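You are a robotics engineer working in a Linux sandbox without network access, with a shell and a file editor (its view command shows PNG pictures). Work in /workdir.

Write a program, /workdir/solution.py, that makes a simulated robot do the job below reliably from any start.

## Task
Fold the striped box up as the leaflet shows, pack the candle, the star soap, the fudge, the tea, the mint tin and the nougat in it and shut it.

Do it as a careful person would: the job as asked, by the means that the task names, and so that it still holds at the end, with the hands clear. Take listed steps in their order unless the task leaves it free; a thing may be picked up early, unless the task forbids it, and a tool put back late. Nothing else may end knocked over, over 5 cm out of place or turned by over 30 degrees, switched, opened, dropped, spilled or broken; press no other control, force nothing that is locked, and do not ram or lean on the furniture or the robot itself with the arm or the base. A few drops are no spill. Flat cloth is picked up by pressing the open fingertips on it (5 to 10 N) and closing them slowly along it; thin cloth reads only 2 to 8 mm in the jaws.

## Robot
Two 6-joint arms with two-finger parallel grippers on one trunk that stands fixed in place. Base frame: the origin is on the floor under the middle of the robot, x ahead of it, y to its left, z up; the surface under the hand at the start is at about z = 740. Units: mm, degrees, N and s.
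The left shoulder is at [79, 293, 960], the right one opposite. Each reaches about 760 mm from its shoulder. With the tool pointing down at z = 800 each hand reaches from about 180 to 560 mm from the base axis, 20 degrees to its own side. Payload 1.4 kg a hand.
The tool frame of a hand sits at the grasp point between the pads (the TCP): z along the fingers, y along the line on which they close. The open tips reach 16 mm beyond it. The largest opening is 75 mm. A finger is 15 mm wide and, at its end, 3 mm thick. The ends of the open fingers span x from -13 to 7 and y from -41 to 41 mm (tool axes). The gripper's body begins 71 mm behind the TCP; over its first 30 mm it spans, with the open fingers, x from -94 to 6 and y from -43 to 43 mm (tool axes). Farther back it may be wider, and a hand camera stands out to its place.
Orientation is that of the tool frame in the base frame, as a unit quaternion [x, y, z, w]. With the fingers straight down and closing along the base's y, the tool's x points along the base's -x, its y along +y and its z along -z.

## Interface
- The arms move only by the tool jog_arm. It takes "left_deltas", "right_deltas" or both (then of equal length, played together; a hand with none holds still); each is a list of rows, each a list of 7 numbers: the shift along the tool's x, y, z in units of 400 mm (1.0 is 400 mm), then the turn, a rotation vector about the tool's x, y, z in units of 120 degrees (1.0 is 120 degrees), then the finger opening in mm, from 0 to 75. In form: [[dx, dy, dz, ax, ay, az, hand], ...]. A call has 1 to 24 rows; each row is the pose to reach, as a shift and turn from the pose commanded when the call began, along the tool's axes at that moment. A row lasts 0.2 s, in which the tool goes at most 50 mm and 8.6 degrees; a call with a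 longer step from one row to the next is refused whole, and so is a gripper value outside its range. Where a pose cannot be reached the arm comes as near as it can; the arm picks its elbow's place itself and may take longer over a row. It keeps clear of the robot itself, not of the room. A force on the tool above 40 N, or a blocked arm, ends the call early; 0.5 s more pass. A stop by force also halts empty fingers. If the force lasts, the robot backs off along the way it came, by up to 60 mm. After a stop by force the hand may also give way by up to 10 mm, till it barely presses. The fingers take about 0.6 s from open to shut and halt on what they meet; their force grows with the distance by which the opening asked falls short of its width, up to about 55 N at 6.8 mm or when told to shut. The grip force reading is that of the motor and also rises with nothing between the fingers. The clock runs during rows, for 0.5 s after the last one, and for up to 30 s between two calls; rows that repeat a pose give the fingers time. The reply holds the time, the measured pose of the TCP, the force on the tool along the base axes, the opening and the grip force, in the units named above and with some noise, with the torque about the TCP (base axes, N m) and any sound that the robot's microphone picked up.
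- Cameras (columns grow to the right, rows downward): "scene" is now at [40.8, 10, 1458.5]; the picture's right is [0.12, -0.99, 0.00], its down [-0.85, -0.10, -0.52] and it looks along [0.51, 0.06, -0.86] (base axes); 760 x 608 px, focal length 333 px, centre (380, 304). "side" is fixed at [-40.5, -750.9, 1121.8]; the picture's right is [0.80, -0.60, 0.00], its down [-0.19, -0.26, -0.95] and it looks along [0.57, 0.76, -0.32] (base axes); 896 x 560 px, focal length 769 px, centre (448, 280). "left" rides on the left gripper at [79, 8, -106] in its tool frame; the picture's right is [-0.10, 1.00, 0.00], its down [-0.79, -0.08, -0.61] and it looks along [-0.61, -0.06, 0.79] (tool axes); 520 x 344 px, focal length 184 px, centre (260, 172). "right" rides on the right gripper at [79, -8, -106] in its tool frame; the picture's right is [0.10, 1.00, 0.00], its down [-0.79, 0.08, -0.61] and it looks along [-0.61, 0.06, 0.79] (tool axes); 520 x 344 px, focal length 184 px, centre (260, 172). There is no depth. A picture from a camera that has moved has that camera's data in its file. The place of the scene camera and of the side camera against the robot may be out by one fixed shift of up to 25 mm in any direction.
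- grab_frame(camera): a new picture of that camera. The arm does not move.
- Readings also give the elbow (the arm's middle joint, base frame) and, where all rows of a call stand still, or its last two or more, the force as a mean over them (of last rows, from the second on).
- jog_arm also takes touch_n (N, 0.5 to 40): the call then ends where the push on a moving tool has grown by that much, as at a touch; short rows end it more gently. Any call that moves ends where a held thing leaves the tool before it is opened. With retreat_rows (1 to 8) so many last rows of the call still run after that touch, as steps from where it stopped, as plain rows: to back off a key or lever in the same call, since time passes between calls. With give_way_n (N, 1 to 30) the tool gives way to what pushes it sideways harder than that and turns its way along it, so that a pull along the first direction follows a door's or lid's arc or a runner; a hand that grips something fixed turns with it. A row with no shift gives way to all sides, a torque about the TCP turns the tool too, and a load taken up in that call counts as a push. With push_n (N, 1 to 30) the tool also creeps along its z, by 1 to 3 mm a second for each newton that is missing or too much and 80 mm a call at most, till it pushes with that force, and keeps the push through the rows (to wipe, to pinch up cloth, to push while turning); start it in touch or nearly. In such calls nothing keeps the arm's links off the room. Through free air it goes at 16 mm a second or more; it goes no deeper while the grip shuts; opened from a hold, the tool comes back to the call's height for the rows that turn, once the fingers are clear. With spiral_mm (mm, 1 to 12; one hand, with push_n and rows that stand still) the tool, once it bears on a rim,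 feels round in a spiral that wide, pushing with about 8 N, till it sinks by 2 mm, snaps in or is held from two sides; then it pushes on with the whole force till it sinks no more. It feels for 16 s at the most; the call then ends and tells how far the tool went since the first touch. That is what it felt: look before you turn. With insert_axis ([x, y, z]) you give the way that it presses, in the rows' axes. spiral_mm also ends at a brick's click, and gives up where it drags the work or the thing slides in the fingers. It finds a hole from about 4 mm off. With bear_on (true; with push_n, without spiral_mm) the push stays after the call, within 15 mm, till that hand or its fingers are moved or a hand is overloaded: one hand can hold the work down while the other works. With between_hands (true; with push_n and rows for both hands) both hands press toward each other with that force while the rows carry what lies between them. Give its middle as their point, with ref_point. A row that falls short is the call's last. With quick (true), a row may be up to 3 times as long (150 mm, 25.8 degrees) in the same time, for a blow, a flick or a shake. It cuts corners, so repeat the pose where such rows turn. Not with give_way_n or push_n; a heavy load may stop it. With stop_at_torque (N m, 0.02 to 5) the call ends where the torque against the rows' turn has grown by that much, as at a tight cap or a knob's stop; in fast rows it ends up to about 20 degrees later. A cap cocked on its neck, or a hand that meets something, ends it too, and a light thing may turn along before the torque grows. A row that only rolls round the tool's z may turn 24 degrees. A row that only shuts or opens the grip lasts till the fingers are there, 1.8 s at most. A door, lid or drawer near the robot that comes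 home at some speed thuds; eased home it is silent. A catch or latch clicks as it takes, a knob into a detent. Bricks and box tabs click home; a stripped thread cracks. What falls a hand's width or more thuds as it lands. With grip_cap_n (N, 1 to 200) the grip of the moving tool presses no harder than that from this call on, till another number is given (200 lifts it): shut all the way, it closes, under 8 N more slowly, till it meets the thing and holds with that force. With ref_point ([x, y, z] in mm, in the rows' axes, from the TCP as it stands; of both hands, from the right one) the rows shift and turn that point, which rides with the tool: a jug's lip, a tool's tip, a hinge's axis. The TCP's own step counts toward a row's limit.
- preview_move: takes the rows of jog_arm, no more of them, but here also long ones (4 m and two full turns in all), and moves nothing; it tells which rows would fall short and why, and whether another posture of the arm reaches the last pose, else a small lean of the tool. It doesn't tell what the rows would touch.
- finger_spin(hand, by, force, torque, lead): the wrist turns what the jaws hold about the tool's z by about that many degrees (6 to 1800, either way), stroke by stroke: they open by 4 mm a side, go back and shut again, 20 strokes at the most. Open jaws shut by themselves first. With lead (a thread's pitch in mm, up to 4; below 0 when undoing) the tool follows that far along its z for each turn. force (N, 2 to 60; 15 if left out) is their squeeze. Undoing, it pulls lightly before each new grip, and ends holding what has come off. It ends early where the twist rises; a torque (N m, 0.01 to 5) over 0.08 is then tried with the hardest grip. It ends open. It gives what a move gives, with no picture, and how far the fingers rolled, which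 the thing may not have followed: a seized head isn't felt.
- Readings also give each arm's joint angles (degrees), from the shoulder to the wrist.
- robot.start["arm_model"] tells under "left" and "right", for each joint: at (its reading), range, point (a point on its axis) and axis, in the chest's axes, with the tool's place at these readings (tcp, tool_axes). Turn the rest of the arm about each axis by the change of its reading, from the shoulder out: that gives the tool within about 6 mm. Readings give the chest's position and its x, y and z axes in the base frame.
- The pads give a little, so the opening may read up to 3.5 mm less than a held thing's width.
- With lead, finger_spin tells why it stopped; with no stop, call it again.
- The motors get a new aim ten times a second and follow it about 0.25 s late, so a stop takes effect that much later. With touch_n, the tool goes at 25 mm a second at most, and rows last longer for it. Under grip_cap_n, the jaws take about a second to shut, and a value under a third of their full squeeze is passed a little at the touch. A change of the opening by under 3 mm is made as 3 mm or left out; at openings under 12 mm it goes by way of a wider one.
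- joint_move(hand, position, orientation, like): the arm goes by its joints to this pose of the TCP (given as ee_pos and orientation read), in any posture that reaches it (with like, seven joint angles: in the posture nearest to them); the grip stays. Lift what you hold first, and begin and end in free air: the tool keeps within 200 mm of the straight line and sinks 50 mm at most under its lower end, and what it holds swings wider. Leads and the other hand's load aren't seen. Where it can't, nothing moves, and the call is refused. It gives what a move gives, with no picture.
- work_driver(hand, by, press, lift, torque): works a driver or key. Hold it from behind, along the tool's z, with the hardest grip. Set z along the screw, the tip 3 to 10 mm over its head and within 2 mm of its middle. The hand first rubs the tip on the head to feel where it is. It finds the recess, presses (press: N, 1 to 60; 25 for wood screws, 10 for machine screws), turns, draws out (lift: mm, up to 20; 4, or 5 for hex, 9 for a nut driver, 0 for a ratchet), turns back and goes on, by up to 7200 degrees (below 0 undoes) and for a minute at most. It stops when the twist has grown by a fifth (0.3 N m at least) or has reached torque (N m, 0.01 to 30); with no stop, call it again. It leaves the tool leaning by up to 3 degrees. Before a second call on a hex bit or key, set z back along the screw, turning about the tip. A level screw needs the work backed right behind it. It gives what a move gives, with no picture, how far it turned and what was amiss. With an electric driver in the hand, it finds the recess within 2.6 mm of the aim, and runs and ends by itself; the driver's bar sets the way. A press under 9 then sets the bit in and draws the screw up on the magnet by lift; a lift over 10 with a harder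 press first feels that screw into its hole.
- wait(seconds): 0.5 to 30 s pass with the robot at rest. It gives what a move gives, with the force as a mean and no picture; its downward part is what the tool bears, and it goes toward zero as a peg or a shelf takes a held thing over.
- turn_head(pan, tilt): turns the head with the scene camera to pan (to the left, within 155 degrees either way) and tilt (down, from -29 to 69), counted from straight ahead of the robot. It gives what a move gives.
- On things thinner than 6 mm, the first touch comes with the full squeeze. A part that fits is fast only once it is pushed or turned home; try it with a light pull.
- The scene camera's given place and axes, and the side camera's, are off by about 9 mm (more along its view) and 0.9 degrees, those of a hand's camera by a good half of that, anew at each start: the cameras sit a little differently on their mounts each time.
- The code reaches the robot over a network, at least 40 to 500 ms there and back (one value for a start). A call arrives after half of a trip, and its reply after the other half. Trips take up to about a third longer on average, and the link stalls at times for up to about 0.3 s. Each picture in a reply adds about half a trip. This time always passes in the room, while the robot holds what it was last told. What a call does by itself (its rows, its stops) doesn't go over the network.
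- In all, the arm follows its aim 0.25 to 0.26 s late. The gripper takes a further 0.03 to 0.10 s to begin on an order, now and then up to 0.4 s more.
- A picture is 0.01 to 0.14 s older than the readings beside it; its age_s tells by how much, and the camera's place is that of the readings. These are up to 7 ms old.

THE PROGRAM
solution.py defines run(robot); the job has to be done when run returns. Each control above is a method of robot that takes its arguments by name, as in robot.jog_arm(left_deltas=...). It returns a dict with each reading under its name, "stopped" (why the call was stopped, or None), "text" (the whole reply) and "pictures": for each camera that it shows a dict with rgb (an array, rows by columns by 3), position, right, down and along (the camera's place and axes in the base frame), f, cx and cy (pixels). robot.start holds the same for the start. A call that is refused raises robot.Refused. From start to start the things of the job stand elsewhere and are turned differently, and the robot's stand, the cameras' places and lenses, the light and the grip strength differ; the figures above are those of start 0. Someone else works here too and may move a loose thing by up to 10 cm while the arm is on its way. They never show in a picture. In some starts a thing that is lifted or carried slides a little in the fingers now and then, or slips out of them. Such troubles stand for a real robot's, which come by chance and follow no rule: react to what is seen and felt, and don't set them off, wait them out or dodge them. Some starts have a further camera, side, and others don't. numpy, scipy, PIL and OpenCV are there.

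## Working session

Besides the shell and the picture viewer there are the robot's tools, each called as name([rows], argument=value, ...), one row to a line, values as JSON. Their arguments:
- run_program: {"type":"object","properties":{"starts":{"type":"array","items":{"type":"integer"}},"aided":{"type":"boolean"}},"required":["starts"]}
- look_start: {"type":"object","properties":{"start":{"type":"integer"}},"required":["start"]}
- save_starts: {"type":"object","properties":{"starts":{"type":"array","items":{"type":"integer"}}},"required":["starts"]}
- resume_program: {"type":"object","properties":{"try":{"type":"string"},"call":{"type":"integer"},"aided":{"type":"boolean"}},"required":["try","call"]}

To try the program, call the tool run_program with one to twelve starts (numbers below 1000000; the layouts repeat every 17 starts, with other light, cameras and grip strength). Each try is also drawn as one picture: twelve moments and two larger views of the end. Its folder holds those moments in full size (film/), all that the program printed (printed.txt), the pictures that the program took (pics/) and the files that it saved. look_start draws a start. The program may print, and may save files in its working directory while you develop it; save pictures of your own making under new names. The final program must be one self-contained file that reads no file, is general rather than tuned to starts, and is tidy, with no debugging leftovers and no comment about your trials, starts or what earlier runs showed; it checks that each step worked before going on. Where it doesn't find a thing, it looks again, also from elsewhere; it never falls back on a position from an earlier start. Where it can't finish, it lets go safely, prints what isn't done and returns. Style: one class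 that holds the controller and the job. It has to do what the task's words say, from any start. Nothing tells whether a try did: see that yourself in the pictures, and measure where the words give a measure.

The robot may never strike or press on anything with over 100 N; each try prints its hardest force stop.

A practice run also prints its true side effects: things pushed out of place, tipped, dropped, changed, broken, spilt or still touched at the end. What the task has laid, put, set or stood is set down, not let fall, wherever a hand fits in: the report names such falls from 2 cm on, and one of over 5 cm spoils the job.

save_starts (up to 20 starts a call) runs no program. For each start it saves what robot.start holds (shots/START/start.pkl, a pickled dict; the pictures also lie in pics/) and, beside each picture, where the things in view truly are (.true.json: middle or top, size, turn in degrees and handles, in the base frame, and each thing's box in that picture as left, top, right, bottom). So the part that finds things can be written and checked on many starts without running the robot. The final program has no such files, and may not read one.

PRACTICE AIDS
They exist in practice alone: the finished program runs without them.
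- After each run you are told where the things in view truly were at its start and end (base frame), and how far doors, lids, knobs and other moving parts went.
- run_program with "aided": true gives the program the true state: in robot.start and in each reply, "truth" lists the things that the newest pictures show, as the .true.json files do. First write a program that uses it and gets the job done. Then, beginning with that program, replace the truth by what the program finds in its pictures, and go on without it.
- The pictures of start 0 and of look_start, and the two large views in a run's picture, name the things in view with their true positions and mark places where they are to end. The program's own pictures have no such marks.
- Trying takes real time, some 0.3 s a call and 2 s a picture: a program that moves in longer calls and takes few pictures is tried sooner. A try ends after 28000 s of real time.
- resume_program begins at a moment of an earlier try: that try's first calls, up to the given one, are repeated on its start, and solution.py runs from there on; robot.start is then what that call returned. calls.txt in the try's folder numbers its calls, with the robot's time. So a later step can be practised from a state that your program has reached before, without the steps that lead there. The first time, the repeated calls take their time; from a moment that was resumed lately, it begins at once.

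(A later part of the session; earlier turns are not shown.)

```bash
cd /workdir; ls; ls dev; wc -l dev/*.py solution.py; cat solution.py; cat dev/core.py
```

```text
dev
pics
runs
shots
solution.py
start0
state
v
__pycache__
cal0.py
cal1.py
cal2.py
cal3.py
cal4.py
cals.pkl
core.py
dev2.py
dv.py
fold.py
lib.py
model.py
mont.py
off.py
setup.py
sight.py
   26 dev/cal0.py
   27 dev/cal1.py
   31 dev/cal2.py
   57 dev/cal3.py
   61 dev/cal4.py
  238 dev/core.py
   43 dev/dev2.py
   46 dev/dv.py
   86 dev/fold.py
  110 dev/lib.py
   84 dev/model.py
   18 dev/mont.py
   23 dev/off.py
  213 dev/setup.py
  306 dev/sight.py
    6 solution.py
 1375 total
import sys; sys.path.insert(0,'/workdir/dev')
from dev2 import *
from fold import *
def job(b):
    b.raise_side('far'); b.keep('b'); b.raise_side('near'); b.keep('c'); b.front_ears(); b.keep('d'); b.look('scene')
run=runner(Fold,job,'a')
import re

import cv2
import numpy as np
from scipy.spatial.transform import Rotation

HANDS = ("left", "right")
DOWN = np.diag([-1.0, 1.0, -1.0])
JOINTS = [0, 1, 3, 4, 5, 6]
STIFFNESS = np.array([220.0, 350.0, 190.0, 22.0, 14.0, 11.0])
SAG = np.array([0.0, 0.08, 0.03, 0.55, 0.9, 0.0])


def pose(p=(0, 0, 0), R=None):
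    T = np.eye(4)
    T[:3, 3] = p
    if R is not None:
        T[:3, :3] = R
    return T


def unit(v):
    v = np.asarray(v, float)
    return v / np.linalg.norm(v, axis=-1, keepdims=True)


def rot(axis, degrees):
    axis = np.eye(3)["xyz".index(axis)] if isinstance(axis, str) else unit(axis)
    return cv2.Rodrigues(axis * np.radians(degrees))[0]


def rotvec(R):
    return np.degrees(Rotation.from_matrix(R).as_rotvec())


def inv(T):
    return pose(-T[:3, :3].T @ T[:3, 3], T[:3, :3].T)


def apply(T, points):
    return np.asarray(points, float) @ T[:3, :3].T + T[:3, 3]


def about(point, axis, degrees):
    R = rot(axis, degrees)
    return pose(np.asarray(point, float) - R @ point, R)


def twist(x):
    return pose(x[:3], cv2.Rodrigues(np.radians(np.asarray(x[3:6], float)))[0])


def blend(A, B, share):
    turn = Rotation.from_matrix(A[:3, :3].T @ B[:3, :3]).as_rotvec() * share
    return pose(A[:3, 3] + share * (B[:3, 3] - A[:3, 3]), A[:3, :3] @ cv2.Rodrigues(turn)[0])


def steps(A, B, shift, turn):
    D = inv(A) @ B
    return int(np.ceil(max(np.linalg.norm(D[:3, 3]) / shift, np.linalg.norm(rotvec(D[:3, :3])) / turn, 0.01)))


def aim(fingers, camera):
    z = unit(fingers)
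    x = unit(np.asarray(camera, float) - z * (z @ camera))
    return np.c_[x, np.cross(z, x), z]


def place(point, R, tip=(0, 0, 16)):
    return pose(np.asarray(point, float) - R @ np.asarray(tip, float), R)


def sin(degrees):
    return np.sin(np.radians(degrees))


def cos(degrees):
    return np.cos(np.radians(degrees))


class Trouble(Exception):
    pass


class Core:
    def __init__(self, robot, model=None):
        self.robot = robot
        self.state = robot.start
        model = model or robot.start["arm_model"]
        self.arm = {h: self.read_arm(model[h], robot.start["chest position"]) for h in HANDS}
        self.offset = {h: np.zeros(6) for h in HANDS}
        self.sent = {h: self.reading(h) for h in HANDS}
        self.grip = {h: 75.0 for h in HANDS}
        self.load = {h: np.zeros(3) for h in HANDS}
        self.goal = {h: self.hand(h) for h in HANDS}

    @staticmethod
    def read_arm(model, chest):
        at = np.array(model["at"])[JOINTS]
        p = np.array(model["point"])[JOINTS] + [0, 0, round(chest[2], -1)]
        axes = unit(np.array(model["axis"])[JOINTS])
        wrist = p[5] + axes[5] * ((p[4] - p[5]) @ axes[5])
        out = unit(np.r_[p[3, :2] - p[0, :2], 0])
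        fore = p[3] - p[2]
        tcp = np.array(model["tcp"]) + [0, 0, round(chest[2], -1)]
        return dict(base=np.r_[p[0, :2], p[1, 2]], shoulder=(p[1] - p[0]) @ out,
                    upper=np.linalg.norm(p[2] - p[1]), fore=np.linalg.norm(fore),
                    kink=np.degrees(np.arctan2(fore @ out, fore[2])) - at[1] - at[2],
                    neck=np.linalg.norm(wrist - p[3]), wrist=np.array(model["tool_axes"]) @ (wrist - tcp),
                    range=np.array(model["range"])[JOINTS])

    def chain(self, h, q):
        a = self.arm[h]
        out, left, up = np.array([cos(q[0]), sin(q[0]), 0]), np.array([-sin(q[0]), cos(q[0]), 0]), np.array([0, 0, 1.0])
        lean = lambda angle: sin(angle) * out + cos(angle) * up
        pitch = q[1] + q[2] + q[3]
        shoulder = a["base"] + a["shoulder"] * out
        elbow = shoulder + a["upper"] * lean(q[1])
        knuckle = elbow + a["fore"] * lean(q[1] + q[2] + a["kink"])
        wrist = knuckle + a["neck"] * lean(pitch)
        z = lean(pitch) * sin(q[4]) + left * cos(q[4])
        x = lean(pitch + 90) * cos(q[5]) + np.cross(z, lean(pitch + 90)) * sin(q[5])
        R = np.c_[x, np.cross(z, x), z]
        return (pose(wrist - R @ a["wrist"], R), np.array([a["base"], shoulder, elbow, knuckle, wrist, wrist]),
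                np.array([up, left, left, left, lean(pitch + 90), z]))

    def solve(self, h, T):
        a = self.arm[h]
        w = apply(T, a["wrist"]) - a["base"]
        turn = np.degrees(np.arctan2(w[1], w[0]))
        out, left = np.array([cos(turn), sin(turn), 0]), np.array([-sin(turn), cos(turn), 0])
        x, z = T[:3, 0], T[:3, 2]
        pitch = np.degrees(np.arctan2(z @ out, z[2])) % 360
        r, s = w @ out - a["shoulder"] - a["neck"] * sin(pitch), w[2] - a["neck"] * cos(pitch)
        c = (r * r + s * s - a["upper"] ** 2 - a["fore"] ** 2) / (2 * a["upper"] * a["fore"])
        bend = np.degrees(np.arccos(np.clip(c, -1, 1))) - 100 * max(c - 0.94, 0) * 10
        lift = np.degrees(np.arctan2(r, s) - np.arctan2(a["fore"] * sin(bend), a["upper"] + a["fore"] * cos(bend)))
        e = cos(pitch) * out - sin(pitch) * np.array([0, 0, 1.0])
        roll = np.degrees(np.arctan2(x @ np.cross(z, e), x @ e))
        elbow = bend - a["kink"]
        return np.array([turn, lift, elbow, pitch - lift - elbow, np.degrees(np.arccos(np.clip(z @ left, -1, 1))), roll])

    def margin(self, h, q):
        limits = self.arm[h]["range"]
        return min(np.minimum(q - limits[:, 0], limits[:, 1] - q).min(), q[2] + self.arm[h]["kink"] - 20)

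    def torques(self, h, q, force):
        T, points, axes = self.chain(h, q)
        masses = [(1, points[1:3].mean(0), 1.3), (2, points[2:4].mean(0), 1.0), (4, points[4], 0.85), (5, apply(T, [-40, 0, -90]), 0.65)]
        weight = sum(np.where(np.arange(6) <= j, (np.cross(c - points, [0, 0, -9.8 * m]) * axes).sum(1), 0) for j, c, m in masses)
        return weight / 1000, (np.cross(apply(T, [0, 0, 16]) - points, force) * axes).sum(1) / 1000

    def true_pose(self, h, read, offset=None):
        q = self.solve(h, read)
        return self.chain(h, q + (self.offset[h] if offset is None else offset) + SAG * self.torques(h, q, np.zeros(3))[0])[0]

    def command(self, h, T, force):
        q = self.solve(h, T)
        weight, push = self.torques(h, q, force)
        q = q - self.offset[h] - SAG * weight + np.degrees(push / STIFFNESS)
        return self.chain(h, q)[0], q

    def reading(self, h):
        return pose(self.state[h + "_ee_pos"], Rotation.from_quat(self.state[h + "_orientation"]).as_matrix())

    def hand(self, h):
        return self.true_pose(h, self.reading(h))

    def force(self, h):
        return np.array(self.state.get(h + "_mean force", self.state[h + "_wrist_force"]))

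    def call(self, name, **args):
        reply = getattr(self.robot, name)(**args)
        if "t" in reply:
            self.state = reply
        return reply

    def play(self, rows, grips=None, carrying=False, **options):
        """Runs lists of commanded poses, one list a hand. Raises Trouble where they are cut short."""
        first, count = 0, max(map(len, rows.values()))
        while first < count:
            batch, args = range(first, min(first + 24, count)), {}
            for h, poses in rows.items():
                widths = (grips or {}).get(h) or [self.grip[h]]
                targets = [(poses[min(i, len(poses) - 1)], widths[min(i, len(widths) - 1)]) for i in batch]
                deltas = [(inv(self.sent[h]) @ T, width) for T, width in targets]
                args[h + "_deltas"] = [[*map(float, D[:3, 3] / 400), *map(float, rotvec(D[:3, :3]) / 120), float(np.clip(w, 0, 75))] for D, w in deltas]
            reply = self.call("jog_arm", **args, **options)
            why = reply["stopped"] or next((line for line in reply["text"].splitlines() if "out of reach" in line or "blocked" in line), None)
            for h, poses in rows.items():
                widths = (grips or {}).get(h) or [self.grip[h]]
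                self.sent[h], self.grip[h] = self.reading(h) if why else poses[min(batch[-1], len(poses) - 1)], widths[min(batch[-1], len(widths) - 1)]
            if not why:
                first = batch[-1] + 1
            elif "held thing left" in why and not carrying:
                first += max(int(re.search(r"row (\d+)", reply["text"]).group(1)) - 1, 1)
                first = min(first, count - 1)
            else:
                for h in rows:
                    self.sync(h)
                    self.goal[h], self.load[h], self.grip[h] = self.true_pose(h, self.sent[h]), np.zeros(3), self.state[h + "_width"]
                raise Trouble(why)

    def plan(self, h, path, grip=None, force=None, step=40, turn=7.5):
        """Rows through true poses in straight lines; grip and force (the push, base axes) hold for the end or for each pose."""
        path = [path] if isinstance(path, np.ndarray) and path.ndim == 2 else list(path)
        force = np.zeros(3) if force is None else np.asarray(force, float)
        forces = force if force.ndim == 2 else np.linspace(self.load[h], force, len(path) + 1)[1:]
        gradual = np.ndim(grip) > 0
        grips = grip if gradual else [self.grip[h] if grip is None else grip] * len(path)
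        rows, widths = [self.sent[h]], []
        last, push, width = self.goal[h], self.load[h], self.grip[h]
        for T, next_push, next_width in zip(path, forces, grips):
            count = steps(last, T, step, turn)
            for share in np.arange(1, count + 1) / count:
                C, q = self.command(h, blend(last, T, share), push + share * (next_push - push))
                if self.margin(h, q) < 0.5:
                    raise Trouble(f"the {h} hand can't reach {T[:3, 3].round()} {q.round()}")
                parts = steps(rows[-1], C, 48, 8.4)
                rows += [blend(rows[-1], C, k / parts) for k in range(1, parts + 1)]
                widths += [width + share * (next_width - width) if gradual else next_width] * parts
            last, push, width = T, next_push, next_width
        self.goal[h], self.load[h] = last, push
        return rows[1:], widths

    def move(self, h, path, grip=None, force=None, step=40, turn=7.5, rest=0, **options):
        rows, widths = self.plan(h, path, grip, force, step, turn)
        return self.play({h: rows + rows[-1:] * rest}, {h: widths}, **options)

    def swing(self, h, T, grip=None, rest=1):
        """Takes a hand to a true pose by its joints."""
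        start, end = self.solve(h, self.goal[h]), self.solve(h, T)
        n = int(abs(end - start).max() / 6) + 1
        return self.move(h, [self.chain(h, start + (end - start) * i / n)[0] for i in range(1, n + 1)], grip, step=47, turn=8.3, rest=rest)

    def sync(self, h):
        T = self.sent[h]
        self.call("joint_move", hand=h, position=T[:3, 3].tolist(), orientation=Rotation.from_matrix(T[:3, :3]).as_quat().tolist())
```

```bash
cd /workdir; cat dev/sight.py
```

```text
from core import *
from scipy.optimize import least_squares

TABLE = 740.0
CARD = 1.5
UP = np.array([0.0, 0.0, 1.0])


def mirrored(points):
    return [(-u, v) for u, v in points[::-1]]


def symmetric(points):
    return points + mirrored(points)


def cut_blank():
    """The panels of the blank as name: (parent, point on the crease, fold axis, outline); v runs from front to lid."""
    panels = {"base": (None, (0, 0), (1, 0), symmetric([(91, -69.5), (91, 69.5)])),
              "front": ("base", (0, -69.5), (-1, 0), symmetric([(91, -121.5), (91, -69.5)])),
              "top": ("front", (0, -121.5), (-1, 0), symmetric([(88.5, -126.4), (88.5, -121.5)])),
              "inner": ("top", (0, -126.4), (-1, 0), symmetric([(85.3, -176.8), (88.5, -126.4)])),
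              "back": ("base", (0, 69.5), (1, 0), symmetric([(91, 69.5), (91, 122.5)])),
              "lid": ("back", (0, 122.5), (1, 0), symmetric([(87.7, 122.5), (87.7, 254)])),
              "flap": ("lid", (0, 254), (1, 0), symmetric([(82, 254), (72, 299.3)]))}
    for s, end, way in ((1, "near", list), (-1, "far", mirrored)):
        side = end + " side"
        panels[side] = ("base", (91 * s, 0), (0, -s), way([(91, -67.2), (143, -67.2), (143, 67.2), (91, 67.2)]))
        panels[end + " front ear"] = (side, (0, -67.2), (-1, 0), way([(92.3, -127.3), (130.5, -127.3), (141.2, -108), (141.2, -67.2), (92.3, -67.2)]))
        panels[end + " back ear"] = (side, (0, 67.2), (1, 0), way([(92.3, 67.2), (141.2, 67.2), (141.2, 103), (130.5, 124), (92.3, 124)]))
        panels[end + " wing"] = ("lid", (87.7 * s, 0), (0, -s), way([(87.7, 124.5), (103.9, 130.5), (118.4, 146), (132.5, 174.5), (132.5, 232.4), (87.7, 250)]))
    return panels


PANELS = cut_blank()


def frames(angles):
    """Where each panel lies in the frame of the box."""
    found = {"base": pose(UP * CARD / 2)}
    for name, (parent, point, axis, _) in list(PANELS.items())[1:]:
        found[name] = found[parent] @ about([*point, 0], [*axis, 0], angles.get(name, 0))
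    return found


def carried(name, by):
    return name is not None and (name == by or carried(PANELS[name][0], by))


def rim(step):
    """Points along all panel edges: panel, place and outward normal, in the flat blank."""
    names, points, normals = [], [], []
    for name, (_, _, _, outline) in PANELS.items():
        for a, b in zip(np.array(outline, float), np.roll(outline, -1, 0)):
            count = int(np.linalg.norm(b - a) / step)
            for i in range(count):
                names.append(name)
                points.append([*(a + (b - a) * (i + 0.5) / count), 0])
                normals.append(unit([b[1] - a[1], a[0] - b[0], 0]))
    return np.array(names), np.array(points), np.array(normals)


RIM = rim(5)


def covered(eye, points, placed):
    """Which lines of sight, from the eye through the points, meet a panel."""
    met = np.zeros(len(points), bool)
    for name, T in placed.items():
        start, way = apply(inv(T), eye), (points - eye) @ T[:3, :3]
        far = -start[2] / np.where(abs(way[:, 2]) < 1e-9, 1e-9, way[:, 2])
        spot = start[:2] + far[:, None] * way[:, :2]
        outline = np.array(PANELS[name][3], float)
        edge, reach = np.roll(outline, -1, 0) - outline, spot[:, None] - outline
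        met |= (far > 0) & (edge[:, 0] * reach[..., 1] - edge[:, 1] * reach[..., 0] > -0.5 * np.linalg.norm(edge, axis=1)).all(1)
    return met


def project(view, C, points):
    local = (np.asarray(points, float) - C[:3, 3]) @ C[:3, :3]
    return local[..., :2] / np.maximum(local[..., 2:], 1) * view["f"] + view["centre"]


def rays(view, C, pixels):
    flat = (np.asarray(pixels, float) - view["centre"]) / view["f"]
    return np.concatenate([flat, np.ones_like(flat[..., :1])], -1) @ C[:3, :3].T


def sample(image, pixels):
    return cv2.remap(image, np.clip(pixels, -9, 9999).astype(np.float32), None, cv2.INTER_LINEAR)


def blur(image, sigma):
    return cv2.GaussianBlur(image, (0, 0), sigma)


def level(T):
    return pose([*T[:2, 3], TABLE], rot("z", heading(T[:3, 0])))


def heading(v):
    return np.degrees(np.arctan2(v[1], v[0]))


def nudge(x, pivot):
    return pose(pivot) @ twist(x) @ pose(-np.asarray(pivot, float))


def nominal_mount(h):
    s = 1 if h == "left" else -1
    u, _, v = np.linalg.svd([[-0.097 * s, -0.787, -0.609], [0.995, -0.077 * s, -0.06 * s], [0, -0.612, 0.791]])
    return pose([79.5, 7.77 * s, -106.3], u @ v)


class Sight(Core):
    def __init__(self, robot, model=None):
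        super().__init__(robot, model)
        self.mount = {h: nominal_mount(h) for h in HANDS}
        self.head = np.eye(4)
        self.tint = {}
        self.box = None
        self.angles = dict.fromkeys(list(PANELS)[1:], 0.0)
        self.sightings, self.tips, self.stands = [], [], []
        self.errors = np.zeros(30)

    # Pictures

    def look(self, camera):
        return self.prepare(camera, self.call("grab_frame", camera=camera)["pictures"][camera])

    def prepare(self, camera, picture):
        """Adds to a picture its colours relative to the table's, which the camera's cast doesn't change."""
        rgb = np.asarray(picture["rgb"], np.float32) + 1
        chroma = lambda image: np.log(image[..., ::2] / image[..., 1:2])
        soft, fine = chroma(blur(rgb, 2.0)), chroma(blur(rgb, 0.8))
        light = blur(rgb.mean(2), 1.5)
        if camera not in self.tint:
            green = -soft.sum(2)
            pale = (light > 80) & (soft[..., 0] < -0.02) & (soft[..., 1] < -0.01) & (green < 0.4)
            top = pale & (green > np.percentile(green[pale], 50))
            self.tint[camera] = np.median(soft[top], 0), np.median(light[top])
        tint, bright = self.tint[camera]
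        soft, fine = soft - tint, fine - tint
        lit = cv2.erode((light > 0.5 * bright).astype(np.float32), np.ones((3, 3)))
        card = np.clip((soft[..., 1] - 0.45 * abs(soft[..., 0] - 0.02) - 0.035) / 0.02, -1, 1) * lit
        given = pose(picture["position"], np.c_[picture["right"], picture["down"], picture["along"]])
        return dict(camera=camera, given=given, f=picture["f"], centre=np.array([picture["cx"], picture["cy"]]) - 0.5,
                    rgb=rgb, chroma=soft, lit=lit, card=card, paler=np.clip(fine[..., 1] + 0.5 * fine[..., 0], -0.05, 0.18))

    def camera(self, view):
        h = view["camera"]
        if h not in HANDS:
            return view["given"] @ self.head
        return self.true_pose(h, view["given"] @ inv(nominal_mount(h))) @ self.mount[h]

    def silhouette(self, view, C, angles):
        """The rim points that a camera sees against the background, with their pixels and outward directions."""
        placed = frames(angles)
        names, flat, normals = RIM
        T = np.array([placed[name] for name in names])
        points = np.einsum("nij,nj->ni", T[:, :3, :3], flat) + T[:, :3, 3]
        out, face = np.einsum("nij,nj->ni", T[:, :3, :3], normals), T[:, :3, 2]
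        pixels = project(view, C, points)
        along = project(view, C, points + np.cross(face, out)) - pixels
        across = unit(np.c_[along[:, 1], -along[:, 0]] + 1e-9)
        across *= np.sign(((project(view, C, points + out) - pixels) * across).sum(1))[:, None]
        points = points + face * CARD / 2 * np.sign(((project(view, C, points + face) - pixels) * across).sum(1))[:, None]
        keep = ((points - C[:3, 3]) @ C[:3, 2] > 30) & (abs(pixels - view["centre"]) < view["centre"] + 40).all(1)
        for gap in (2, 6):
            keep &= ~covered(C[:3, 3], C[:3, 3] + rays(view, C, pixels + gap * across), placed)
        keep &= covered(C[:3, 3], C[:3, 3] + rays(view, C, pixels - 2 * across), placed)
        return names[keep], points[keep], project(view, C, points[keep]), across[keep], placed

    @staticmethod
    def edges(view, pixels, across, reach):
        """How far from each pixel, along its direction, the card ends; and where that could be seen at all."""
        spots = pixels[:, None] + across[:, None] * np.arange(-reach - 3, reach + 4)[:, None]
        step = cv2.filter2D(sample(view["paler"], spots), -1, np.array([[1, 1, 1, 0, -1, -1, -1]]) / 3)[:, 3:-3]
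        clear = cv2.erode(sample(view["lit"], spots), np.ones((1, 7)))[:, 3:-3] > 0.99
        step = step * clear
        rows, best = np.arange(len(step)), np.clip((step * np.hanning(6 * reach + 1)[2 * reach:4 * reach + 1]).argmax(1), 1, 2 * reach - 1)
        before, peak, after = step[rows, best - 1], step[rows, best], step[rows, best + 1]
        shift = best - reach + np.clip(0.5 * (before - after) / np.minimum(before - 2 * peak + after, -1e-6), -1, 1)
        green = np.linalg.norm(sample(view["chroma"], spots[:, -2:-1])[:, 0], axis=1) < 0.07
        on_card = sample(view["card"], spots[:, -2:-1])[:, 0] > 0.5
        return shift, peak > 0.045, clear[:, reach] & (green | on_card)

    def fit(self, view, C, angles, spread, free=None, pivot=(0, 0, 0), reaches=(14, 9, 6, 4, 3, 3)):
        """Fits the camera's pose in the box's frame, and the free angles, to the outline of the card."""
        free = free or {}
        x, weight = np.zeros(6 + len(free)), np.diag(1 / np.square([*spread, *free.values()]))
        result = dict(C=C, angles=angles, share=0, count=0, sigma=dict(free), information=np.zeros((6, 6)))
        for reach in reaches:
            seen, now = nudge(x, pivot) @ C, {**angles, **{name: angles[name] + x[6 + i] for i, name in enumerate(free)}}
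            names, points, pixels, across, placed = self.silhouette(view, seen, now)
            if len(points) < 10:
                return result
            shift, found, open_to_view = self.edges(view, pixels, across, reach)
            local = (points - seen[:3, 3]) @ seen[:3, :3]
            slope = np.c_[across, -(across * local[:, :2]).sum(1) / local[:, 2]] * view["f"] / local[:, 2:] @ seen[:3, :3].T
            J = [-slope, -np.radians(np.cross(points - pivot - x[:3], slope))]
            for name in free:
                _, point, axis, _ = PANELS[name]
                sweep = np.cross(placed[name][:3, :3] @ [*axis, 0], points - apply(placed[name], [*point, 0]))
                J.append((np.radians((sweep * slope).sum(1)) * [carried(other, name) for other in names])[:, None])
            J, scale, change = np.hstack(J), max(reach / 4, 0.7), np.zeros_like(x)
            for _ in range(6):
                miss = shift - J @ change
                trust = found / (scale ** 2 + miss ** 2) / 4
                information = J.T @ (J * trust[:, None])
                change = np.linalg.solve(information + weight, J.T @ (trust * shift) - weight @ x)
            x = x + change
        good = found & (abs(miss) < 1.5)
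        sigma = np.sqrt(np.diag(np.linalg.inv(information + weight)))
        return dict(C=nudge(x, pivot) @ C, angles={**angles, **{name: angles[name] + x[6 + i] for i, name in enumerate(free)}},
                    share=(good & open_to_view).sum() / max(open_to_view.sum(), 1), count=good.sum(),
                    sigma=dict(zip(free, sigma[6:])), information=information[:6, :6], doubt=sigma[:6])

    def search(self, view, C, angles, radius, turn, step=8):
        """Slides and turns the box over the table to where the picture shows card inside its outline and none outside."""
        _, points, pixels, across, _ = self.silhouette(view, C, angles)
        if len(points) < 10:
            return C
        depth = ((points - C[:3, 3]) @ C[:3, 2])[:, None]
        pick = slice(None, None, len(points) // 120 + 1)
        inside, outside = ((C[:3, 3] + rays(view, C, pixels + gap * across * view["f"] / depth) * depth)[pick] for gap in (-step, step))
        line = np.arange(-(radius // step), radius // step + 1) * step
        shifts = np.stack([*np.meshgrid(line, line), np.zeros((len(line),) * 2)], -1).reshape(-1, 1, 3)
        best = -np.inf, C
        for angle in np.arange(-(turn // 3), turn // 3 + 1) * 3:
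            R = rot("z", angle)
            score = sum(sign * sample(view["card"], project(view, C, ring @ R.T + shifts)).sum(1) for sign, ring in ((1, inside), (-1, outside)))
            score = score - 0.02 * (np.linalg.norm(shifts[:, 0], axis=1) + abs(angle))
            if score.max() > best[0]:
                best = score.max(), inv(pose(shifts[score.argmax(), 0], R)) @ C
        return best[1]

    def from_above(self, view, image, corner, size, z=TABLE, scale=2):
        """A map of a level plane: rows along x and columns along y from the corner, so many mm a cell."""
        x, y = np.meshgrid(*(c + scale * np.arange(s // scale) for c, s in zip(corner, size)), indexing="ij")
        return sample(image, project(view, self.camera(view), np.dstack([x, y, np.full(x.shape, z)])))

    def find_blank(self, view):
        """The flat blank anywhere on the table, or None."""
        corner = np.array([80, -700])
        card = cv2.morphologyEx((self.from_above(view, view["card"], corner, (800, 1100)) > 0).astype(np.uint8), cv2.MORPH_OPEN, np.ones((7, 7)))
        count, _, stats, middles = cv2.connectedComponentsWithStats(card)
        if count < 2:
            return None
        middle, fits = corner + 2 * middles[1 + stats[1:, 4].argmax()][::-1], []
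        for yaw in range(0, 360, 45):
            guess = pose([*middle, TABLE], rot("z", yaw)) @ pose([0, -60, 0])
            C = self.search(view, inv(guess) @ self.camera(view), {}, 64, 24)
            fits.append(self.fit(view, C, {}, (15, 15, 8, 1, 1, 4), reaches=(8, 5, 3, 3)))
        best = max(fits, key=lambda fit: fit["count"])
        return best if best["share"] > 0.7 and best["count"] > 90 else None

    # Calibration

    def note_fingertips(self, view):
        h = view["camera"]
        for side in (-1, 1):
            tip = np.array([5.8, side * (self.state[h + "_width"] / 2 + 1.4), 16])
            left, top = (project(view, self.mount[h], tip) - 16).astype(int)
            patch = cv2.resize(view["rgb"][top:top + 46, left:left + 32].mean(2), None, fx=4, fy=4, interpolation=cv2.INTER_CUBIC)
            dark, bright = np.percentile(patch[-24:], 5), np.median(patch[:40])
            labels = cv2.connectedComponents((patch < (dark + bright) / 2).astype(np.uint8))[1]
            if bright - dark > 50 and labels[-1].any():
                rows, columns = np.nonzero(labels == np.bincount(labels[-1])[1:].argmax() + 1)
                if rows.min() > 0:
                    apex = np.array([left, top]) + np.array([columns[rows < rows.min() + 4].mean() + 0.5, rows.min()]) / 4 - 0.5
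                    self.tips.append((h, tip, (apex - view["centre"]) / view["f"]))

    def note_sighting(self, view, fit):
        loose = np.diag(np.square([0.7, 0.7, 0.5, 0.12, 0.12, 0.15]))
        root = np.linalg.cholesky(np.linalg.inv(np.linalg.inv(fit["information"] + 1e-4 * np.eye(6)) + loose)).T
        self.sightings.append((dict(camera=view["camera"], given=view["given"]), len(self.stands) - 1, fit["C"], root))

    def adopt(self, errors):
        self.errors = errors
        for h, part in zip(HANDS, errors[:24].reshape(2, 12)):
            self.offset[h], self.mount[h] = part[:6], nominal_mount(h) @ twist(part[6:])
        self.head = twist(errors[24:])

    def adjust(self):
        """Finds the joint offsets, the cameras' seats and the blank's stands that agree best with all sightings."""
        usual = np.array([3, 3, 3, 3, 3, 3, 5, 5, 5, 0.6, 0.6, 0.6] * 2 + [12, 12, 12, 0.9, 0.9, 0.9])
        stand = lambda x, i: self.stands[i] @ twist([*x[30 + 3 * i:32 + 3 * i], 0, 0, 0, x[32 + 3 * i]])

        def misses(x):
            self.adopt(x[:30])
            rows = [x[:30] / usual, x[30:] / 200]
            for view, i, C, root in self.sightings:
                D = inv(stand(x, i)) @ self.camera(view) @ inv(C)
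                rows.append(root @ np.r_[D[:3, 3], np.degrees(cv2.Rodrigues(D[:3, :3])[0].ravel())])
            for h, tip, seen in self.tips:
                local = apply(inv(self.mount[h]), tip)
                rows.append((local[:2] / local[2] - seen) * 250)
            return np.concatenate(rows)

        before = {h: self.command(h, self.goal[h], np.zeros(3))[0] for h in HANDS}
        x = least_squares(misses, np.r_[self.errors, np.zeros(3 * len(self.stands))], loss="soft_l1", f_scale=2, max_nfev=12).x
        self.adopt(x[:30])
        self.stands = [stand(x, i) for i in range(len(self.stands))]
        self.box = self.stands[-1]
        self.goal = {h: self.true_pose(h, before[h]) for h in HANDS}
```

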